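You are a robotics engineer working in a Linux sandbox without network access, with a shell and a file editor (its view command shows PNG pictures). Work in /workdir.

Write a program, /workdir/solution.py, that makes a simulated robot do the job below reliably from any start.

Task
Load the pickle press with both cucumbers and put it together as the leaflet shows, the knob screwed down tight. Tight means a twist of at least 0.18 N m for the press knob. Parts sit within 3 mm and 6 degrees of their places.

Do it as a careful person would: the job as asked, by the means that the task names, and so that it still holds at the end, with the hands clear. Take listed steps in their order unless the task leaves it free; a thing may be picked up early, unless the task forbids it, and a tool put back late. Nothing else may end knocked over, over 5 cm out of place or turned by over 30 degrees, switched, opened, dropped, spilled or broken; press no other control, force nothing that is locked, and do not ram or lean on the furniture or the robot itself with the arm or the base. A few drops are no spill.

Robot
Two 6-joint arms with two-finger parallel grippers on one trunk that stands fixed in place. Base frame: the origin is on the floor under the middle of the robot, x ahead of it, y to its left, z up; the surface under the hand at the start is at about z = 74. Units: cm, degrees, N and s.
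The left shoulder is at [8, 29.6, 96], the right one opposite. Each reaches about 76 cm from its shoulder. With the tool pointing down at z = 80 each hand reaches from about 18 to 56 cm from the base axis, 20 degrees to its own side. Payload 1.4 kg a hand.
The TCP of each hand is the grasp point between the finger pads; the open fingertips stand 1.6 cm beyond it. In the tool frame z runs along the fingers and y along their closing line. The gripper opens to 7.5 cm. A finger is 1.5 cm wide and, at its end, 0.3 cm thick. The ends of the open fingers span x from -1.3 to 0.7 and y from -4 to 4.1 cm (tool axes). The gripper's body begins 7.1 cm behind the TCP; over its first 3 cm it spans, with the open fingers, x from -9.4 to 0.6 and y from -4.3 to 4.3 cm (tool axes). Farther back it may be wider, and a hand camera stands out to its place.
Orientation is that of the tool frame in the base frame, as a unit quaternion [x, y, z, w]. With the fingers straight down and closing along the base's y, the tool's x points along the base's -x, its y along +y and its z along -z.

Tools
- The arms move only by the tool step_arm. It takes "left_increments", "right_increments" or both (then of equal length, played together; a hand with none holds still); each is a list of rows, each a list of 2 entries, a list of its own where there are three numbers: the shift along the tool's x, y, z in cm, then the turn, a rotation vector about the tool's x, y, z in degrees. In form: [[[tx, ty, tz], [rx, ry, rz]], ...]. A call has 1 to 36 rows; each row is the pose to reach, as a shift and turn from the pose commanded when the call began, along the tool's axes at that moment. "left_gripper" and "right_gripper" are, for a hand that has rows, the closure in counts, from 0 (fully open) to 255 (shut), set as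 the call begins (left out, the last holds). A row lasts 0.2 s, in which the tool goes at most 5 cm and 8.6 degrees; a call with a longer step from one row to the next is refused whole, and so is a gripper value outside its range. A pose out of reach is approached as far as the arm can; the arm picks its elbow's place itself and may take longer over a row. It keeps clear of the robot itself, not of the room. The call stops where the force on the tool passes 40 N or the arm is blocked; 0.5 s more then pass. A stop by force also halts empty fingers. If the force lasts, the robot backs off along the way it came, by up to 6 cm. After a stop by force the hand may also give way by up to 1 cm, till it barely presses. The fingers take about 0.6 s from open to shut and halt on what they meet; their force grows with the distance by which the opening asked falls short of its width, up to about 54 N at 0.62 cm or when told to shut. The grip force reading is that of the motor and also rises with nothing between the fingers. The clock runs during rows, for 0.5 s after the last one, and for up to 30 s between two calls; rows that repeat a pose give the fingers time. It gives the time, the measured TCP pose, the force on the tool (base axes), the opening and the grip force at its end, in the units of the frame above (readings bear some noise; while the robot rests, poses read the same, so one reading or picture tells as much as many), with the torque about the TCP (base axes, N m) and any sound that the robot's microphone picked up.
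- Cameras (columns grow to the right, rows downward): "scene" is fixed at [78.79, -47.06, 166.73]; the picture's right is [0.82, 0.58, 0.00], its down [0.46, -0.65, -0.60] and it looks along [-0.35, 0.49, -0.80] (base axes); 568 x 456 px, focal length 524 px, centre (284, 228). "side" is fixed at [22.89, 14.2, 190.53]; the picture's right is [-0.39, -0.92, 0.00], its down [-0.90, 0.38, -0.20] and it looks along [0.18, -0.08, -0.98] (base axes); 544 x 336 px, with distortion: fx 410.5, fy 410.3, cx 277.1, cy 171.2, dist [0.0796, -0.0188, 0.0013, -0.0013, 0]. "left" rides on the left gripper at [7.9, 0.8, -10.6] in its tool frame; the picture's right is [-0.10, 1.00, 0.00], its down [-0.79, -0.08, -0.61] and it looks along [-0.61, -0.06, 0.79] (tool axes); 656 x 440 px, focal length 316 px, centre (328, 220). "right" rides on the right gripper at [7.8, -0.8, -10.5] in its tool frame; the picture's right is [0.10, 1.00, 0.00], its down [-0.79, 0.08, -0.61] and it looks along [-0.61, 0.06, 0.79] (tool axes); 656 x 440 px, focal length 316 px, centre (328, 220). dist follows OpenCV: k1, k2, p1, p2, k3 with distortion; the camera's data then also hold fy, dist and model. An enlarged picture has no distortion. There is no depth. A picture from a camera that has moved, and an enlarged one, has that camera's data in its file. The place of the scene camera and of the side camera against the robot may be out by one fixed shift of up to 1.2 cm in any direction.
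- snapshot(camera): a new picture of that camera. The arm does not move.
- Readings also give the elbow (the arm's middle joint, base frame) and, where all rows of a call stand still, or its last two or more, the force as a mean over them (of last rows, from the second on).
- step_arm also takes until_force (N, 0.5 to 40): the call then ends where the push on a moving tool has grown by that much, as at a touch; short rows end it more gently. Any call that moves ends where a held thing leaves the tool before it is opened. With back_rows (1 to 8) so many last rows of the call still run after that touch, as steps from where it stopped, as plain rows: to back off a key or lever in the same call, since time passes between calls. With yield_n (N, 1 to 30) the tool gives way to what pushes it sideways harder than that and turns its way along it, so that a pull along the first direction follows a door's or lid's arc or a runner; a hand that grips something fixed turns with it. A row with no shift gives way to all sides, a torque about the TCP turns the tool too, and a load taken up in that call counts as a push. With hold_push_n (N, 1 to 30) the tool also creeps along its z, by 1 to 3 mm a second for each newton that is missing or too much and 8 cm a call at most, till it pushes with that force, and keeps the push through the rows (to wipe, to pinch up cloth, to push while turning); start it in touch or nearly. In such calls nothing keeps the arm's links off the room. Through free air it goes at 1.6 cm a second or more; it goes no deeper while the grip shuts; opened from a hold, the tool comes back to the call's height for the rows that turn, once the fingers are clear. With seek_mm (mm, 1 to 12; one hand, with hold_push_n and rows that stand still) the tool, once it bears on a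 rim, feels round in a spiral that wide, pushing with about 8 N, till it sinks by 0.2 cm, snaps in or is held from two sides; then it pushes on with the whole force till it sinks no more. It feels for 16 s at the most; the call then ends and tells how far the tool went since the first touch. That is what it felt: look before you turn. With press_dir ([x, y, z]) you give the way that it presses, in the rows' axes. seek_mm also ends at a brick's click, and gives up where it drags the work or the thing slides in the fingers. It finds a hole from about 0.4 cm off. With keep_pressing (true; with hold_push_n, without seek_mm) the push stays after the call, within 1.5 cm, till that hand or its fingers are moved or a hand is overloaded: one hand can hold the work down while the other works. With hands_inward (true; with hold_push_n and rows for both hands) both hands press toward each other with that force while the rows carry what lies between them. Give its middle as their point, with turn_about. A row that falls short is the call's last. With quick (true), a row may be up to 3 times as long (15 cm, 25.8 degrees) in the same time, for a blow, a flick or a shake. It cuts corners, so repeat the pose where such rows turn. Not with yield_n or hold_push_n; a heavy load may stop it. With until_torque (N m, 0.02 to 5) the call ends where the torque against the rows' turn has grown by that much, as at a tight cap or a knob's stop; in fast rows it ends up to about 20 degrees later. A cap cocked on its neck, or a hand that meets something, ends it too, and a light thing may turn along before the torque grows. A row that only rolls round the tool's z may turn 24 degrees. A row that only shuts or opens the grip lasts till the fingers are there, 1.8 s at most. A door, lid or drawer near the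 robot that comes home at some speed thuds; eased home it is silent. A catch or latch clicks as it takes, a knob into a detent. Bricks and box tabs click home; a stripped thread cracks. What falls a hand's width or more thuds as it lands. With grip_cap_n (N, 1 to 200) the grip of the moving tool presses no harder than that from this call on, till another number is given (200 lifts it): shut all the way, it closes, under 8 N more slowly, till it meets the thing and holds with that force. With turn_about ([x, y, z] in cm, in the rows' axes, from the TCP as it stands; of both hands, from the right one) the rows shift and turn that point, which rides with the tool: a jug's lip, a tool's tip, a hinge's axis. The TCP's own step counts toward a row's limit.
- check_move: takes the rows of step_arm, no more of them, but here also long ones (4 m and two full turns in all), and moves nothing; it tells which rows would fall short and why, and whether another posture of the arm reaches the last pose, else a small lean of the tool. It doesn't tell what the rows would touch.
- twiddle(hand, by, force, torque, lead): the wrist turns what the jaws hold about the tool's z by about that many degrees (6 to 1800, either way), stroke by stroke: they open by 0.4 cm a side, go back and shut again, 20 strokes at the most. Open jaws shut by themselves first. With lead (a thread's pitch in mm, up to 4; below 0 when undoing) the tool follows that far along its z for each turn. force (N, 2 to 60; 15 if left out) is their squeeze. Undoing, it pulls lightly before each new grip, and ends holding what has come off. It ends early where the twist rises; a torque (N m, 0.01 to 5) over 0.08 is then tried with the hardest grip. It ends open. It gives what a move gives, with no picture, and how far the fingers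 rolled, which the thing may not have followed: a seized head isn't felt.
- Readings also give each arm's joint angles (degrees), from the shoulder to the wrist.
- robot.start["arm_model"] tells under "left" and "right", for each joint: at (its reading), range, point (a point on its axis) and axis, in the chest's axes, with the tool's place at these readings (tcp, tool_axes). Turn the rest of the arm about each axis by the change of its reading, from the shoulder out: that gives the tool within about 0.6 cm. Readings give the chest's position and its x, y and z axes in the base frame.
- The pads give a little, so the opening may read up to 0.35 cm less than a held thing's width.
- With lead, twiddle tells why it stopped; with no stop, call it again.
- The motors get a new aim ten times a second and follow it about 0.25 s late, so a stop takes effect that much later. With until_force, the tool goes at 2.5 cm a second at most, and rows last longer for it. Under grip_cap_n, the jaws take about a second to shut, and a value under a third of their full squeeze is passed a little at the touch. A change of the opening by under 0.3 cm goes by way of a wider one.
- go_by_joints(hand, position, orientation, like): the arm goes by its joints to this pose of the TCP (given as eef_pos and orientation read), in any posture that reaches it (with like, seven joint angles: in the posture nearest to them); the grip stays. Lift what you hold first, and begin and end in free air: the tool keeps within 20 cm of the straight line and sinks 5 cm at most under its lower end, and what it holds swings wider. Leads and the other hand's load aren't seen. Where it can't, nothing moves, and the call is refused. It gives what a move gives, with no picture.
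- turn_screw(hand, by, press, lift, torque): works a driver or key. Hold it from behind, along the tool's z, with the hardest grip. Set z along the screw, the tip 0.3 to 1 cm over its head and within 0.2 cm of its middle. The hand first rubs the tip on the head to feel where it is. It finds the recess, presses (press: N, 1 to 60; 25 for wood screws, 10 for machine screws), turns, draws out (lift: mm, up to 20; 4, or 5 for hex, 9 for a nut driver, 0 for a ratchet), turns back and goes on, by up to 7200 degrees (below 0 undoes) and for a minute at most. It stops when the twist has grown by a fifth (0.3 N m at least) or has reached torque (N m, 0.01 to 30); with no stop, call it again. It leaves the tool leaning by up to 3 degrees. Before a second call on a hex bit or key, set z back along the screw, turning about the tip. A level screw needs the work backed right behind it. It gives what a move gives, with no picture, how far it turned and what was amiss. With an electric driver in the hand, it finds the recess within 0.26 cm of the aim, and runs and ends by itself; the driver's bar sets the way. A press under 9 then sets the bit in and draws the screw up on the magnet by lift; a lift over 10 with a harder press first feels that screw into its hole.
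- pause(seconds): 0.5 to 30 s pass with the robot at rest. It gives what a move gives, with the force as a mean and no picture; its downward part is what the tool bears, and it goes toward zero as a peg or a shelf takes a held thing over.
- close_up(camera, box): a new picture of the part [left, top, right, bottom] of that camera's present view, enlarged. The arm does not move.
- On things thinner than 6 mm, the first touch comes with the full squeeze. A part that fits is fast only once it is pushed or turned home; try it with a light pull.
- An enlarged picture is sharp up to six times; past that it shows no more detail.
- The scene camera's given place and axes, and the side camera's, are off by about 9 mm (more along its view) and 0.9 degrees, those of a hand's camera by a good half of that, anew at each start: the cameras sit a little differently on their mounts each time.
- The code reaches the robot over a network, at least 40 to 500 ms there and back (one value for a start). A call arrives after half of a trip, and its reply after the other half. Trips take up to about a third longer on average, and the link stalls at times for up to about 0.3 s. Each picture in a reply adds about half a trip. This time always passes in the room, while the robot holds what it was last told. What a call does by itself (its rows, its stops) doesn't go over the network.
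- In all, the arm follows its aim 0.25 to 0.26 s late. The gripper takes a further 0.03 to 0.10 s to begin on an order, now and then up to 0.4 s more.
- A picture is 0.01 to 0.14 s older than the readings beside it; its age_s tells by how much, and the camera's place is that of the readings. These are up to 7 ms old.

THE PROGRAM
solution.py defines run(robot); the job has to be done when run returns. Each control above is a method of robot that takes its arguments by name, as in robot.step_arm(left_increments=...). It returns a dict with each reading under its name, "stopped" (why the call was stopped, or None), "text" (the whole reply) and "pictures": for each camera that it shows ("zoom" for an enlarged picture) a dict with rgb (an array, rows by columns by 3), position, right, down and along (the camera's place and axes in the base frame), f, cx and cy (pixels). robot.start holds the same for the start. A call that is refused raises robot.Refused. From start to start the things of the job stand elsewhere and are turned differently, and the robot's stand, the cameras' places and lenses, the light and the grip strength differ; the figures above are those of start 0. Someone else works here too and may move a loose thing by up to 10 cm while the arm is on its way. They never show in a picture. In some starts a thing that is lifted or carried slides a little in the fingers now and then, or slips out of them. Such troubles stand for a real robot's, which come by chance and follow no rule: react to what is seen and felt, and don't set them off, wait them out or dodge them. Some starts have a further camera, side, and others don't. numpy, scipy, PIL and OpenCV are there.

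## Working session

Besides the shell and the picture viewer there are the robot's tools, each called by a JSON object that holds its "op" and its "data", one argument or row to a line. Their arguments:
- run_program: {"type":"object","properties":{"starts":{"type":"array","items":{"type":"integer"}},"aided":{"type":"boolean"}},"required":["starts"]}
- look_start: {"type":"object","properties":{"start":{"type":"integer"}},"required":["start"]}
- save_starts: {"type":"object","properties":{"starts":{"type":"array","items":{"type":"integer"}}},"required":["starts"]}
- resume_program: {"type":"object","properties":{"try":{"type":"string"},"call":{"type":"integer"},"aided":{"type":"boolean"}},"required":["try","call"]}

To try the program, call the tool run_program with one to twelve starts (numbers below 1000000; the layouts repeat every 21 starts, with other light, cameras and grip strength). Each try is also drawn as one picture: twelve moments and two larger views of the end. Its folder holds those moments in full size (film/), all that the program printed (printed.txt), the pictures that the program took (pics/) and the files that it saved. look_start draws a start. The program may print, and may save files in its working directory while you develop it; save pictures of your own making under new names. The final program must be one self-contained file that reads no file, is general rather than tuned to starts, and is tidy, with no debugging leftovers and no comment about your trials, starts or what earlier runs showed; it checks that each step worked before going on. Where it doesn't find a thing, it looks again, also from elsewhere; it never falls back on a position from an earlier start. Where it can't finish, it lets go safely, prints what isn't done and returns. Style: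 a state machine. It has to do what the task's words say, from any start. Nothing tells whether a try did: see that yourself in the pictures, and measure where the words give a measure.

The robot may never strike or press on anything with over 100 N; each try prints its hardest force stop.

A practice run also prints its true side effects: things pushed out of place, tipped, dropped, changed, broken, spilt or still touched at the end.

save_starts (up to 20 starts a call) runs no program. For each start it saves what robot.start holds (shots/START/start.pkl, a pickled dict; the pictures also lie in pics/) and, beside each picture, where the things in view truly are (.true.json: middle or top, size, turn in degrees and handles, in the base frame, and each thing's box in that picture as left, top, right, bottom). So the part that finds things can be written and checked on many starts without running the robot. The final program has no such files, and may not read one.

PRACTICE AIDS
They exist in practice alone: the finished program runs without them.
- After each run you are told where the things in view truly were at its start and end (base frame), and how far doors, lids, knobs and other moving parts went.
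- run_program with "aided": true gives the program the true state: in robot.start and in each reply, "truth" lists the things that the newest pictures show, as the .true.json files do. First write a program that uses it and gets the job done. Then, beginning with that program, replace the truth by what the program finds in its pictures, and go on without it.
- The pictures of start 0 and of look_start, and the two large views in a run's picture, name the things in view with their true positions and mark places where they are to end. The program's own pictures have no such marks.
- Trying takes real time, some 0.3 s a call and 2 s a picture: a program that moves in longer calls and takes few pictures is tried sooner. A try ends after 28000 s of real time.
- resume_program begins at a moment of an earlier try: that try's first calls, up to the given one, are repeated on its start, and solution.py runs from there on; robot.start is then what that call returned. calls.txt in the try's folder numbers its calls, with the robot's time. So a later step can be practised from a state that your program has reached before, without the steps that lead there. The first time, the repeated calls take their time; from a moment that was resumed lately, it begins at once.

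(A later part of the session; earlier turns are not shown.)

```bash
cd /workdir && ls && wc -l src/*.py dev/*.py && cat build.sh && cat src/a_base.py
```

```text
__pycache__
build.sh
dev
last.sh
mont.py
pics
py
resume.sh
runs
shots
solution.py
src
start0
tmp
    93 src/a_base.py
    76 src/b_view.py
   177 src/c_models.py
   140 src/d_fit.py
   358 src/e_arm.py
    56 src/f_calib.py
   144 src/g_parts.py
   210 src/h_eyes.py
   153 src/i_plan.py
    62 src/j_moves.py
   495 src/k_job.py
    50 dev/an0.py
    24 dev/col.py
    69 dev/debug.py
    19 dev/e1.py
    45 dev/e2.py
    24 dev/e3.py
    10 dev/ed.py
    25 dev/fit1.py
    39 dev/fit2.py
    38 dev/fit3.py
    49 dev/fit4.py
     5 dev/g1.py
    76 dev/kin0.py
    17 dev/lay.py
    40 dev/lib.py
    27 dev/mkset.py
    25 dev/pl.py
     5 dev/setd.py
    16 dev/srch.py
    18 dev/srch2.py
    28 dev/t1.py
    14 dev/t2.py
    20 dev/t3.py
    21 dev/t4.py
    22 dev/t5.py
    22 dev/t6.py
    16 dev/tubeval.py
    18 dev/tubshow.py
  2746 total
#!/bin/bash
# usage: build.sh [test file]
cd /workdir; cat src/[a-y]_*.py dev/debug.py "$@" > solution.py; python3 -m py_compile solution.py && wc -l solution.py
"""Load a pickle press with two cucumbers and assemble it: plate, sleeve, lid, knob.

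Lengths are in cm, angles in degrees, forces in N.  Poses are 4x4 matrices; a part's own
frame has its origin at the middle of its foot, with z up (a cucumber's lies at its middle).
"""
from contextlib import suppress
from functools import lru_cache
from itertools import islice, product

import cv2
import numpy as np
from scipy.spatial import ConvexHull
from scipy.spatial.transform import Rotation

TABLE_Z = 74.0
TRAY_FLOOR = 0.4
UP = np.array([0.0, 0.0, 1.0])


# ---------------------------------------------------------------- geometry

def rot(vector):
    """Rotation matrix of a rotation vector in degrees."""
    return cv2.Rodrigues(np.radians(np.asarray(vector, float)))[0]


def rotvec(matrix):
    return np.degrees(Rotation.from_matrix(matrix).as_rotvec())


def rot_z(angle):
    return rot([0, 0, angle])


def pose(position=(0, 0, 0), rotation=None):
    result = np.eye(4)
    result[:3, 3] = position
    if rotation is not None:
        result[:3, :3] = rotation
    return result


def inv(frame):
    return pose(-frame[:3, :3].T @ frame[:3, 3], frame[:3, :3].T)


def apply(frame, points):
    return np.asarray(points, float) @ frame[:3, :3].T + frame[:3, 3]


def nudged(frame, step):
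    """The frame shifted by step[:3] and turned about its origin by step[3:], in base axes."""
    return pose(frame[:3, 3] + step[:3], rot(step[3:]) @ frame[:3, :3])


def shifted(frame, shift):
    return pose(frame[:3, 3] + shift, frame[:3, :3])


def difference(frame, origin):
    """The step that nudges origin onto frame."""
    return np.r_[frame[:3, 3] - origin[:3, 3], rotvec(frame[:3, :3] @ origin[:3, :3].T)]


def norm(vector):
    return float(np.linalg.norm(vector))


def unit(vectors):
    vectors = np.asarray(vectors, float)
    return vectors / (np.linalg.norm(vectors, axis=-1, keepdims=True) + 1e-9)


def wrap(angle, period=360.0):
    return (angle + period / 2) % period - period / 2


def bearing(vector):
    return float(np.degrees(np.arctan2(vector[1], vector[0])))


def yaw_of(frame):
    return bearing(frame[:3, 0])


def lean_of(frame):
    """Angle between the frame's z and the vertical."""
    return float(np.degrees(np.arccos(np.clip(frame[2, 2], -1, 1))))


def levelled(frame):
    return pose(frame[:3, 3], rot_z(yaw_of(frame)))
```

```bash
cd /workdir && cat src/k_job.py
```

```text
# ---------------------------------------------------------------- the job

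SURVEY_POSES = [((28, 20, 102), -25, 14), ((32, 16, 99), -70, 8), ((30, 36, 102), 12, 12)]
FURTHER_POSES = [((42, 42, 100), 20, 22), ((44, 22, 100), -10, 22), ((38, 6, 100), -40, 18), ((22, 28, 96), 0, 0)]
POST_TOP = 10.0
THREAD_TOP = 9.6
STROKE = 95.0
UPRIGHT_REACH = 42.0
TIGHT_TWIST = 0.28


class Job:
    """The state machine.  Each state is a method that does one step, checks it and returns the next state."""

    def __init__(self, robot):
        self.link = Link(robot)
        self.arms = list(self.link.arms.values())
        self.eyes = Eyes(self.link)
        self.parts = make_parts()
        self.tub, self.knob = self.parts[0], self.parts[-1]
        self.wanted, self.bare = self.parts, None
        self.arm = self.part = self.held = self.spot = self.turn = None
        self.tub_known = False
        self.knob_gaps, self.twists = [], []
        self.tight = False
        self.troubles = self.hold_troubles = 0

    def run(self, state=None):
        state = state or self.survey
        while state:
            note("STATE", state.__name__, self.part and self.part.name, self.arm and self.arm.side)
            keep_state(self, state)
            try:
                state = state()
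            except Trouble as trouble:
                note("TROUBLE", trouble)
                print("trouble:", trouble)
                self.troubles += 1
                if self.troubles > 3:
                    return
                state = self.recover

    def other(self, arm):
        return self.arms[arm is self.arms[0]]

    def obstacles(self, part):
        """Points of all that the hand must keep off while it handles this part."""
        on_post = part is self.tub or (part.fitted and not part.foot)
        return np.vstack([self.tub.rim()] + ([] if on_post else [self.tub.post()])
                         + [other.points() for other in self.parts[1:] if other is not part and not other.fitted])

    def look_alikes(self, part):
        return [other.frame for other in self.parts if other.foot and part.foot and other is not part]

    # -- finding things

    def survey(self):
        """Look the table over, from further stations if need be, till the arms are calibrated and all is found."""
        eyes, first = self.eyes, self.bare is None
        fixed = {camera: picture for camera, picture in self.link.start["pictures"].items()
                 if camera not in self.link.arms}
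        views = [] if self.troubles else [eyes.view_of(*entry) for entry in fixed.items()]
        for stations in (SURVEY_POSES, FURTHER_POSES):
            for arm in self.arms:
                park(self.other(arm))
                for station in stations:
                    travel(arm, own_side(arm, *station))
                    views.append(eyes.survey(arm, self.parts) if first else eyes.snapshot(arm.side))
            if self.troubles or stations is FURTHER_POSES:
                park(self.arms[-1])
                views += [eyes.snapshot(camera) for camera in fixed]
            for view in views:
                eyes.refresh(view)
                if first and not view.posture:
                    eyes.align(view, self.parts)
            missing = [part for part in self.wanted if not self.locate(part, views)]
            if not missing and (stations is FURTHER_POSES or min(map(eyes.calibration.count, self.arms)) > 2):
                if first:
                    self.bare = bare_table(views) | footprint(self.tub, self.tub.frame, 1.2)
                return self.choose_step
        raise Trouble(f"the {missing[0].name} was not found")

    def locate(self, part, views):
        """Put the part at the place where the views show it best; tells whether they do."""
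        taken = [frame for frame in self.look_alikes(part) if frame is not None]
        places = [p for p in likely_places(views, part) if all(norm((p - t)[:2, 3]) > 2.5 for t in taken)]
        if places:
            part.frame = places[0]
        return bool(places)

    def settle(self, part):
        """A cucumber's height shows badly in pictures, so take it from what it lies on."""
        part.in_tub = part is not self.tub and np.all(np.abs((inv(self.tub.frame) @ part.frame)[:2, 3]) < self.tub.half_size)
        if part.foot:
            on_table = part.handled and not part.in_tub and self.bare[footprint(part, part.frame)].mean() > 0.7
            part.frame[2, 3] = TABLE_Z + part.foot + (0 if on_table else TRAY_FLOOR)

    def choose_step(self):
        self.spot = None
        waiting = [part for part in self.parts[1:] if not part.fitted]
        if not waiting:
            return None
        if min(arm.reach_to(self.tub.frame[:3, 3]) for arm in self.arms) > UPRIGHT_REACH:
            self.part, self.tub_known = self.tub, False
            return self.approach
        if not self.tub_known:
            return self.study_tub
        self.part = waiting[0]
        return self.approach

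    def study_tub(self):
        """Look at the tub from all sides with both hands, which calibrates the arms where it matters."""
        for arm in self.arms[::-1]:
            park(self.other(arm))
            for distance, swing, tilt in ((30, 0, 0), (27, 50, 15), (32, 0, 35), (27, -50, 15)):
                look_at(arm, apply(self.tub.frame, 4 * UP), distance, swing, tilt)
                if not self.eyes.sight(arm, self.tub, study=True):
                    raise Trouble("the tub is not where it was")
        note("errors", *[arm.errors.round(2) for arm in self.arms])
        self.tub_known = True
        return self.choose_step

    # -- fetching a part

    def tub_spots(self):
        """Free places for the tub where a hand can stand upright over it, the handiest first."""
        reach = np.array([np.linalg.norm(MAP_CELLS - arm.chain.base[:2], axis=2) for arm in self.arms])
        base = (np.where(reach.min(axis=0) < UPRIGHT_REACH - 1.5, 0, np.inf)
                + 0.12 * np.maximum(reach - UPRIGHT_REACH + 2, 0).sum(axis=0)
                + 0.2 * np.maximum(30 - reach.min(axis=0), 0)
                + 0.02 * np.linalg.norm(MAP_CELLS - self.tub.frame[:2, 3], axis=2))
        spots = []
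        for turn in (0, -20, 20, -45, 45, -70, 70, 90):
            gaps = free_spots(self.bare, self.parts, self.tub, turn)
            costs = base + np.where(gaps > 0, 0.5 * np.maximum(2.5 - gaps, 0) ** 2, np.inf) + abs(turn) / 40
            cell = np.unravel_index(costs.argmin(), costs.shape)
            if costs[cell] < np.inf:
                spots.append((costs[cell], pose([*MAP_CELLS[cell], TABLE_Z], rot_z(yaw_of(self.tub.frame) + turn))))
        return [frame for _, frame in sorted(spots, key=lambda spot: spot[0])]

    def staging_spots(self, part):
        """Free places from which the hand nearest to the tub can take the part over."""
        taker = min(self.arms, key=lambda arm: arm.reach_to(self.tub.frame[:3, 3]) + 3 * arm.sign)
        if taker.reach_to(self.tub.frame[:3, 3]) > UPRIGHT_REACH:
            taker = self.other(taker)
        giver = min(self.arms, key=lambda arm: arm.reach_to(part.frame[:3, 3]))
        take, give = (np.linalg.norm(MAP_CELLS - arm.chain.base[:2], axis=2) for arm in (taker, giver))
        gaps = free_spots(self.bare, self.parts, part)
        costs = (np.where((gaps > 0.5) & (take < UPRIGHT_REACH + 1) & (take > 22) & (give > 22), 0, np.inf)
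                 + 0.2 * np.maximum(3 - gaps, 0) ** 2 + 0.1 * np.maximum(give - 44, 0) + 0.03 * np.abs(take - 36)
                 + sum(0.5 * footprint(self.tub, self.tub.frame, margin) for margin in (4, 6, 8, 10))
                 + 5 * footprint(part, part.frame, 3))
        spots = []
        while len(spots) < 6 and costs.min() < np.inf:
            place = MAP_CELLS[np.unravel_index(costs.argmin(), costs.shape)]
            spots.append(pose([*place, TABLE_Z + part.foot], part.frame[:3, :3]))
            costs[np.linalg.norm(MAP_CELLS - place, axis=2) < 5] = np.inf
        return spots

    def plan(self):
        """Choose the arm and the hold, and a place to set the part down if it cannot go straight to the press."""
        part = self.part
        obstacles = self.obstacles(part)
        options = pick_options(self.arms, part, obstacles)
        if part is not self.tub:
            most_tilt = dict(knob=0, sleeve=30).get(part.name, 40)
            cost, arm, held = plan_carry(options, part, self.tub.frame @ part.seat, obstacles, most_tilt)
            if cost < 6:
                return arm, held, None
        for spot in self.tub_spots() if part is self.tub else self.staging_spots(part):
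            cost, arm, held = plan_carry(options, part, spot, obstacles)
            if cost < np.inf:
                return arm, held, spot
        raise Trouble(f"no hand can get at the {part.name}")

    def approach(self):
        """Bring the open fingers just short of the part, looking twice on the way."""
        part = self.part
        self.settle(part)
        self.arm, self.held, self.spot = self.plan()
        arm, planned = self.arm, part.frame
        note("  plan", arm.side, "tilt", round(tilt_of(self.held)), self.held[:3, 3].round(1), self.spot is not None and fs(self.spot))
        park(self.other(arm))
        arm.set_opening(FULL_OPENING, rows=1)
        for back, allowed in ((LOOK_BACK, 2.0), (4.5 if part is self.tub else 3.2, 0.8)):
            tool = backed(part.frame @ inv(self.held), back)
            if clearance(tool, FULL_OPENING, self.obstacles(part)) < 0.8:
                arm.set_opening(wide_opening(part))
            travel(arm, tool) if back == LOOK_BACK else arm.line_to(tool, 6.0)
            if not self.eyes.sight(arm, part, others=self.look_alikes(part)):
                raise Trouble(f"the {part.name} is not where it was")
            if not part.period:
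                part.frame[:3, :3] = planned[:3, :3]
            step = difference(part.frame, planned)
            if norm(step[:2]) > allowed or abs(step[5]) > 10:
                return self.choose_step
            self.settle(part)
            planned = part.frame
        return self.grasp

    def grasp(self):
        """Close the fingers on the part; aim anew if they miss, and higher if they close on something beside it."""
        arm, part = self.arm, self.part
        tool = aim = part.frame @ inv(self.held)
        for attempt in range(3):
            arm.set_opening(wide_opening(part))
            if attempt:
                arm.line_to(backed(aim, 3.2), free=False)
            arm.home_in(backed(aim, 3.2), aim)
            miss = apply(arm.frame, PAD) - apply(tool, PAD)
            note("  grasp miss", miss.round(2))
            if norm(miss) > 1.1:
                break
            if norm(miss) > 0.4 + 0.15 * attempt:
                aim = shifted(aim, -0.6 * miss)
                continue
            arm.squeeze(part.force)
            note("  gripped", arm.opening, DEV["reply"][arm.side + "_grip_force"])
            if arm.opening < part.width - 0.5:
                break
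            if arm.opening < part.width + 0.45:
                return self.lift
            tool, aim = shifted(tool, 0.25 * UP), shifted(aim, 0.25 * UP)
        raise Trouble(f"the fingers did not close on the {part.name}")

    def lift(self):
        arm, part = self.arm, self.part
        part.mark, part.handled = None, True
        arm.holding, self.hold_troubles = True, 0
        self.held = inv(arm.frame) @ part.frame
        self.held[1, 3] = 0.0
        rise(arm)
        self.feel_hold()
        return self.deliver

    def deliver(self):
        if self.spot is not None:
            return self.set_down
        return self.load if self.part.foot else self.mount

    def feel_hold(self, needed=True):
        """See how the part lies in the fingers now; tells whether it has slid."""
        held = self.eyes.in_hand(self.arm, self.part, self.held)
        if held is None:
            if needed:
                raise Trouble(f"the {self.part.name} is not in the fingers as it should be")
            return False
        step = difference(held, self.held) / (2 if self.part.foot else 1)
        slid = norm(step[:3]) > 0.25 or (self.part.period == 180 and norm(step[3:]) > 1.2)
        if slid or not self.part.foot:
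            self.held = held
        if slid: note("  SLID", step.round(2))
        return slid

    def let_go(self, gap):
        arm, part = self.arm, self.part
        part.frame = levelled(arm.frame @ self.held)
        note("  before release", fs(arm.frame @ self.held), tr(part.name.split()[-1]), "tub", tr("tub"))
        arm.set_opening(part.width + 2 * gap, rows=4)
        rise(arm)
        arm.set_opening(FULL_OPENING, rows=1)

    def set_down(self):
        """Stand the held part on a free place of the table."""
        arm, part = self.arm, self.part
        cost, turn = best_placement(arm, part, self.held, self.spot, self.obstacles(part))
        if turn is None:
            raise Trouble(f"the {part.name} cannot be set down as it is held")
        target = self.spot @ turn
        travel(arm, shifted(target @ inv(self.held), 2.0 * UP))
        self.feel_hold()
        arm.line_to(shifted(target @ inv(self.held), -0.3 * UP), 2.0, free=False)
        self.let_go(1.0)
        return self.choose_step

    # -- building the press

    def sight_tub(self, arm, holder=None):
        """Find the tub with the arm's camera, past what the holder holds; tells whether it has moved."""
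        before = self.tub.frame
        cover = holder and self.part.points(holder.frame @ self.held)
        if not self.eyes.sight(arm, self.tub, cover):
            raise Trouble("the tub is not where it was")
        step = difference(self.tub.frame, before)
        return norm(step[:2]) > 0.8 or abs(step[5]) > 4

    def load(self):
        """Lay the held cucumber beside the post."""
        arm, part, tub = self.arm, self.part, self.tub
        cost, turn = best_placement(arm, part, self.held, tub.frame @ part.seat, self.obstacles(part))
        if turn is None:
            raise Trouble(f"the {part.name} cannot go into the tub as it is held")

        def tool(height):
            return shifted(tub.frame @ part.seat @ turn @ inv(self.held), height * UP)

        travel(arm, highest(arm, tool(0)))
        if self.sight_tub(arm, arm):
            return self.load
        arm.line_to(tool(6.0), 6.0)
        if self.feel_hold() or self.sight_tub(arm, arm):
            return self.load
        tub.mark = None
        arm.home_in(tool(6.0), arm.poised(tool(0.0), 0.6))
        arm.trim(tool(0.0), self.held[:3, 3], 0.07, 3)
        arm.dip(self.height() - part.seat[2, 3] + 0.35)
        note("  down", fs(inv(tub.frame) @ arm.frame @ self.held), rel("cucumber"), tr("tub"))
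        self.let_go(0.45)
        return self.check

    def height(self):
        """How high the held part is over the tub's foot."""
        return (inv(self.tub.frame) @ self.arm.frame @ self.held)[2, 3]

    def mount(self):
        """Bring the held part's bore right over the post.  A wide part hides the tub, so the other hand looks."""
        arm, part, tub = self.arm, self.part, self.tub
        _, self.turn = best_placement(arm, part, self.held, tub.frame @ part.seat, self.obstacles(part))
        if self.turn is None:
            raise Trouble(f"the {part.name} cannot go onto the post as it is held")

        def tool(height):
            return tub.frame @ pose(height * UP) @ self.turn @ inv(self.held)

        looker = self.other(arm) if part.half_size[1] > 5 else arm
        travel(arm, tool(POST_TOP + (4.5 if looker is arm else 3.0)))
        self.feel_hold()
        if looker is not arm:
            avoid = np.vstack(arm.bodies() + [part.points(arm.frame @ self.held)])
            look_at(looker, apply(tub.frame, 7 * UP), 32, 0, 35, avoid)
        before = tub.frame
        moved = self.sight_tub(looker, arm)
        if looker is not arm:
            seen = self.eyes.in_hand(looker, part, inv(looker.frame) @ arm.frame @ self.held)
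            note("  RELATIVE", part.name, "old", fs(inv(before) @ arm.frame @ self.held), "new", fs(inv(tub.frame) @ arm.frame @ self.held), "both", seen is not None and fs(inv(tub.frame) @ looker.frame @ seen), rel(part.name))
        park(self.other(arm))
        if moved:
            return self.mount
        tub.mark = None
        arm.home_in(arm.frame, arm.poised(tool(part.entry), 0.8))
        if self.feel_hold():
            return self.mount
        arm.trim(tool(part.entry), self.held[:3, 3], 0.07, 4)
        note("  over post", fs(inv(tub.frame) @ arm.frame @ self.held), rel(part.name), tr("tub"))
        arm.dip(self.height() - part.entry + 0.3)
        note("  dipped", fs(inv(tub.frame) @ arm.frame @ self.held), rel(part.name), tr("tub"))
        return self.start_thread if part is self.knob else self.lower

    def lower(self):
        """Slide the held part down the post, and wiggle it wherever it catches."""
        arm, part, tub = self.arm, self.part, self.tub

        def tool(height, shift=(0, 0), turn=0):
            return tub.frame @ pose([*shift, height], rot_z(turn)) @ self.turn @ inv(self.held)

        for goal, enough in ((part.entry - 1.3, part.entry - 0.6), (part.seat[2, 3] - 0.5, part.seat[2, 3] + 0.3)):
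            for width in (0, 0.2, 0.35, 0.55):
                if self.feel_hold(needed=False):
                    arm.line_to(tool(self.height() + 0.3), 1.0, free=False)
                elif width:
                    level = max(goal, self.height() - 1.0)
                    arm.follow([arm.joints_for(tool(level, width * np.sin(phase / 2) * rot_z(115 * phase)[:2, 0],
                                                    8 * width * np.sin(phase)))
                                for phase in np.linspace(0, 2 * np.pi, 25)], free=False)
                arm.line_to(tool(goal), 1.5, free=False)
                note("  lowered", width, fs(inv(self.tub.frame) @ arm.frame @ self.held), rel(part.name), tr("tub"))
                if self.height() < enough:
                    break
            else:
                raise Trouble(f"the {part.name} does not go down the post")
        self.let_go(0.8)
        return self.check

    def check(self):
        """See whether the part just put in sits in its place."""
        arm, part, tub = self.arm, self.part, self.tub
        park(self.other(arm))
        tub.contents[part.name] = part
        look_at(arm, apply(tub.frame, 4 * UP), 26)
        self.sight_tub(arm)
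        part.frame, part.fitted = tub.frame @ part.seat, True
        if not self.eyes.sight(arm, part, others=self.look_alikes(part)):
            raise Trouble(f"the {part.name} is not in its place")
        note("  CHECK", part.name, fs(inv(tub.frame) @ part.frame), rel(part.name.split()[-1]))
        part.fitted = True
        return self.choose_step

    # -- screwing the knob down

    def start_thread(self):
        arm, knob, tub = self.arm, self.knob, self.tub
        arm.line_to(shifted(arm.frame, UP * (THREAD_TOP - 0.6 - self.height())), 1.5, free=False)
        note("  on thread", fs(inv(self.tub.frame) @ arm.frame @ self.held), rel("knob"), tr("tub"))
        if self.height() > THREAD_TOP + 0.25:
            raise Trouble("the knob stands on the post")
        knob.frame = tub.frame @ pose(self.height() * UP)
        self.turn_knob(-STROKE, 3.0)
        tub.contents[knob.name], knob.fitted = knob, True
        return self.regrip

    def roll(self):
        """How far the hand over the knob is turned back from pointing away from its arm."""
        return wrap(bearing(-self.arm.frame[:3, 0]) - bearing(self.knob.frame[:3, 3] - self.arm.chain.base))

    def turn_knob(self, roll, press=0.0, step=6.5, **options):
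        """Roll the hand about the knob's axis, bearing down on it with the force press."""
        arm, now = self.arm, self.roll()
        axis = pose(self.knob.frame[:3, 3])
        start = arm.frame if press else self.over_knob(now)
        path = [arm.joints_for(axis @ pose(rotation=rot_z(turn)) @ inv(axis) @ start)
                for turn in np.linspace(0, roll - now, int(abs(roll - now) / step) + 2)[1:]]
        arm.follow(path, free=not press, push=[arm.bearing_down(joints, press) for joints in path], **options)

    def over_knob(self, roll):
        point = apply(self.knob.frame, self.knob.grip_height * UP)
        return pose(point, tool_axes(bearing(point - self.arm.chain.base) + roll, 0)) @ pose(-PAD)

    def sight_knob(self):
        """Find the press and the knob on it; gives how far the knob is from its seat."""
        self.sight_tub(self.arm)
        if not self.eyes.sight(self.arm, self.knob):
            raise Trouble("the knob does not show on the post")
        return apply(inv(self.tub.frame), self.knob.frame[:3, 3]) - self.knob.seat[:3, 3]

    def regrip(self):
        """Open the fingers, turn the hand back, see how far the knob has come, and grip it again."""
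        arm, gaps = self.arm, self.knob_gaps
        arm.relax()
        arm.set_opening(FULL_OPENING)
        self.turn_knob(STROKE)
        gaps.append(self.sight_knob()[2])
        note("  knob", round(gaps[-1], 2), rel("knob"), tr("tub"))
        if len(gaps) > 5 and gaps[-6] - gaps[-1] < 0.12:
            raise Trouble("the knob does not go down the thread")
        if norm(difference(self.over_knob(STROKE), arm.frame)[:3]) > 0.3:
            arm.line_to(self.over_knob(STROKE), 1.0)
        arm.squeeze(self.knob.force)
        note("  regripped", arm.opening, difference(self.over_knob(STROKE), arm.frame).round(2))
        return self.tighten

    def tighten(self):
        """One stroke on the knob, bit by bit, till the twist stands well over that of the free thread."""
        near = self.knob_gaps[-1] < 0.15
        for roll in np.linspace(STROKE, -STROKE, 22 if near else 5)[1:]:
            self.turn_knob(roll, 8.0 if near else 3.0, 3.0 if near else 6.5)
            self.twists.append(self.arm.torque[2])
            if self.twists[-1] - np.median(self.twists) > TIGHT_TWIST:
                self.tight = True
                break
        note("  twists", np.array(self.twists[-(21 if near else 4):]), rel("knob"), tr("tub"))
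        return self.finish if self.tight else self.regrip

    def finish(self):
        self.arm.relax()
        self.let_go(1.2)
        look_at(self.arm, apply(self.tub.frame, 6 * UP), 26)
        note("  FINAL", self.sight_knob().round(2), *[rel(n) for n in ("knob", "lid", "sleeve", "plate", "cucumber")])
        for arm in self.arms:
            park(arm)
        print("done")

    # -- after a trouble

    def recover(self):
        """Take the hand up and clear, then go on with what it still holds, or look for what was lost."""
        arm = self.arm
        if arm is None:
            return self.survey
        arm.relax()
        if not arm.holding:
            arm.set_opening(max(arm.opening, min(arm.opening + 1.2, wide_opening(self.part))))
        rise(arm)
        if not arm.command_known:
            arm.regain_command()
        if not arm.holding:
            arm.set_opening(FULL_OPENING)
            return self.look_again
        self.feel_hold()
        self.hold_troubles += 1
        if self.hold_troubles > 2 and self.spot is None:
            self.spot = self.staging_spots(self.part)[0]
        return self.deliver

    def look_again(self):
        note("LOOK AGAIN", self.part.name, tr(self.part.name.split()[-1]))
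        self.wanted = [self.part] + ([] if self.tub.contents else [self.tub])
        for part in self.wanted:
            part.mark = None
        return self.survey


def run(robot):
    Job(robot).run()
```

{"op": "run_program", "data": {
  "starts": [2,3,7,9,11,6],
  "aided": true
}}

```text
start 2: the program ran to its end; ended at 951 s after 449 calls; force stops 0; side effects: none; picture: runs/027_start2/film.png
truly, at the start (base frame, cm): pickle tub middle [46.3, 19.4, 79.0], turned 4.0 degrees; cucumber middle [53.8, 53.6, 75.7], turned -13.0 degrees; cucumber middle [51.4, 48.4, 75.7], turned -13.0 degrees; press plate middle [49.6, 38.5, 75.8], turned -13.0 degrees; press sleeve middle [67.8, -20.0, 75.4], turned 2.0 degrees; press lid middle [51.5, -5.5, 75.5], turned 0.0 degrees; press knob middle [48.8, -27.2, 75.6], turned 110.0 degrees; cucumber tray middle [51.0, 44.3, 74.6], turned -103.0 degrees; oak tray middle [51.5, -10.1, 74.6], turned -90.0 degrees
truly, at the end (base frame, cm): pickle tub middle [46.2, 20.1, 79.0], turned 1.0 degrees; cucumber middle [46.5, 16.7, 75.7], turned 1.0 degrees; cucumber middle [46.0, 23.4, 75.7], turned 3.0 degrees; press plate middle [46.2, 20.1, 78.3], turned 1.0 degrees; press sleeve middle [46.1, 20.1, 81.1], turned 87.0 degrees; press lid middle [46.2, 20.1, 80.5], turned 2.0 degrees; press knob middle [46.2, 20.1, 84.2], turned -176.0 degrees; cucumber tray middle [51.0, 44.3, 74.6], turned -103.0 degrees
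done

start 3: the program ran to its end; ended at 369 s after 171 calls; force stops 0; side effects: none; picture: runs/027_start3/film.png
truly, at the start (base frame, cm): pickle tub middle [53.0, 6.4, 79.0], turned -98.0 degrees; cucumber middle [55.0, 42.0, 75.7], turned -3.0 degrees; cucumber middle [53.5, 36.3, 75.7], turned -3.0 degrees; press plate middle [53.6, 26.3, 75.8], turned -3.0 degrees; press sleeve middle [54.0, -30.4, 75.8], turned -113.0 degrees; press lid middle [54.5, -15.1, 75.5], turned 0.0 degrees; press knob middle [38.2, -4.0, 75.6], turned -122.0 degrees; oak tray middle [54.5, -19.7, 74.6], turned -90.0 degrees; cucumber tray middle [53.9, 32.3, 74.6], turned -93.0 degrees
truly, at the end (base frame, cm): pickle tub middle [30.4, 12.6, 79.0], turned -100.0 degrees; cucumber middle [34.0, 11.8, 75.7], turned -99.0 degrees; cucumber middle [27.2, 13.3, 75.7], turned -101.0 degrees; press plate middle [53.6, 26.3, 75.8], turned -3.0 degrees; press sleeve middle [54.0, -30.4, 75.8], turned -113.0 degrees; press lid middle [54.5, -15.1, 75.5], turned 0.0 degrees; press knob middle [38.2, -4.0, 75.6], turned -122.0 degrees; cucumber tray middle [53.9, 32.3, 74.6], turned -93.0 degrees; pickle press leaflet middle [78.8, 7.1, 87.3], turned -95.0 degrees; oak tray middle [54.5, -19.7, 74.6], turned -90.0 degrees
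trouble: the tub is not where it was
trouble: the tub is not where it was
trouble: the tub is not where it was
trouble: the fingers did not close on the plate

start 7: the program ran to its end; ended at 553 s after 305 calls; force stops 0; side effects: none; picture: runs/027_start7/film.png
truly, at the start (base frame, cm): pickle tub middle [52.2, 11.1, 79.0], turned -83.0 degrees; cucumber middle [53.7, 46.4, 75.7], turned 3.0 degrees; cucumber middle [52.8, 40.6, 75.7], turned 3.0 degrees; press plate middle [54.0, 30.6, 75.8], turned 3.0 degrees; press sleeve middle [38.1, 2.7, 75.4], turned 77.0 degrees; press lid middle [54.5, -10.1, 75.5], turned 0.0 degrees; press knob middle [59.1, -33.4, 75.6], turned 129.0 degrees; cucumber tray middle [53.7, 36.6, 74.6], turned -87.0 degrees; oak tray middle [54.5, -14.7, 74.6], turned -90.0 degrees
truly, at the end (base frame, cm): pickle tub middle [27.8, -2.2, 79.0], turned -83.0 degrees; cucumber middle [24.5, -2.7, 75.7], turned -83.0 degrees; cucumber middle [30.9, -2.0, 75.7], turned -84.0 degrees; press plate middle [27.8, -2.2, 78.3], turned -84.0 degrees; press sleeve middle [27.7, -2.2, 81.1], turned 41.0 degrees; press lid middle [27.8, -2.3, 80.5], turned 97.0 degrees; press knob middle [59.1, -33.4, 75.6], turned 129.0 degrees; oak tray middle [54.5, -14.7, 74.6], turned -90.0 degrees; cucumber tray middle [53.7, 36.6, 74.6], turned -87.0 degrees
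trouble: the tub is not where it was
trouble: the left arm stopped short (out of reach)
trouble: the left arm stopped short (out of reach)
trouble: the fingers did not close on the knob

start 9: the program ran to its end; ended at 938 s after 461 calls; force stops 0; side effects: none; picture: runs/027_start9/film.png
truly, at the start (base frame, cm): pickle tub middle [49.6, 20.4, 79.0], turned -93.0 degrees; cucumber middle [53.2, 56.4, 75.7], turned -5.0 degrees; cucumber middle [51.5, 50.8, 75.7], turned -5.0 degrees; press plate middle [51.2, 40.8, 75.8], turned -5.0 degrees; press sleeve middle [52.2, -23.2, 75.4], turned 39.0 degrees; press lid middle [54.5, -0.1, 75.5], turned 0.0 degrees; press knob middle [63.8, -11.9, 76.0], turned 164.0 degrees; cucumber tray middle [51.8, 46.8, 74.6], turned -95.0 degrees
truly, at the end (base frame, cm): pickle tub middle [30.4, 2.5, 79.0], turned -106.0 degrees; cucumber middle [27.9, 3.4, 75.7], turned -107.0 degrees; cucumber middle [33.3, 1.7, 75.7], turned -106.0 degrees; press plate middle [30.4, 2.6, 78.3], turned -106.0 degrees; press sleeve middle [30.4, 2.6, 81.1], turned 67.0 degrees; press lid middle [30.4, 2.6, 80.5], turned -106.0 degrees; press knob middle [30.4, 2.5, 84.2], turned 114.0 degrees; cucumber tray middle [51.8, 46.8, 74.6], turned -95.0 degrees
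trouble: the tub is not where it was
done

start 11: the program ran to its end; ended at 844 s after 407 calls; force stops 0; side effects: none; picture: runs/027_start11/film.png
truly, at the start (base frame, cm): pickle tub middle [60.4, -5.3, 79.0], turned -94.0 degrees; cucumber middle [57.0, 33.1, 75.7], turned -4.0 degrees; cucumber middle [55.5, 27.5, 75.7], turned -4.0 degrees; press plate middle [55.4, 17.4, 75.8], turned -4.0 degrees; press sleeve middle [37.6, -31.2, 75.4], turned -174.0 degrees; press lid middle [59.5, -25.1, 75.5], turned 0.0 degrees; press knob middle [44.4, -11.3, 75.6], turned 69.0 degrees; oak tray middle [59.5, -29.7, 74.6], turned -90.0 degrees; cucumber tray middle [55.8, 23.4, 74.6], turned -94.0 degrees
truly, at the end (base frame, cm): pickle tub middle [30.5, -0.5, 79.0], turned -102.0 degrees; cucumber middle [27.3, 0.2, 75.7], turned -102.0 degrees; cucumber middle [33.5, -1.2, 75.7], turned -102.0 degrees; press plate middle [30.5, -0.5, 78.3], turned -101.0 degrees; press sleeve middle [30.5, -0.5, 81.1], turned -131.0 degrees; press lid middle [30.5, -0.5, 80.5], turned 78.0 degrees; press knob middle [30.5, -0.5, 84.2], turned 53.0 degrees; oak tray middle [59.5, -29.7, 74.6], turned -90.0 degrees; cucumber tray middle [55.8, 23.4, 74.6], turned -94.0 degrees
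done

start 6: the program ran to its end; ended at 908 s after 466 calls; force stops 0; side effects: none; picture: runs/027_start6/film.png
truly, at the start (base frame, cm): pickle tub middle [45.0, 20.3, 79.0], turned 4.0 degrees; cucumber middle [48.7, 56.3, 75.7], turned -2.0 degrees; cucumber middle [47.3, 50.6, 75.7], turned -2.0 degrees; press plate middle [47.5, 40.6, 75.8], turned -2.0 degrees; press sleeve middle [27.2, 0.3, 75.4], turned 107.0 degrees; press lid middle [49.5, -0.1, 75.5], turned 0.0 degrees; press knob middle [44.6, -24.6, 75.6], turned -122.0 degrees; cucumber tray middle [47.7, 46.6, 74.6], turned -92.0 degrees
truly, at the end (base frame, cm): pickle tub middle [45.4, 20.9, 79.0], turned 0.0 degrees; cucumber middle [45.6, 17.5, 75.7], turned 2.0 degrees; cucumber middle [45.2, 24.2, 75.7], turned 0.0 degrees; press plate middle [45.4, 20.8, 78.3], turned 0.0 degrees; press sleeve middle [45.4, 20.9, 81.1], turned 150.0 degrees; press lid middle [45.4, 20.9, 80.5], turned 0.0 degrees; press knob middle [45.4, 20.9, 84.2], turned -58.0 degrees; cucumber tray middle [47.7, 46.5, 74.6], turned -92.0 degrees
trouble: it slipped out of the left hand
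done
```

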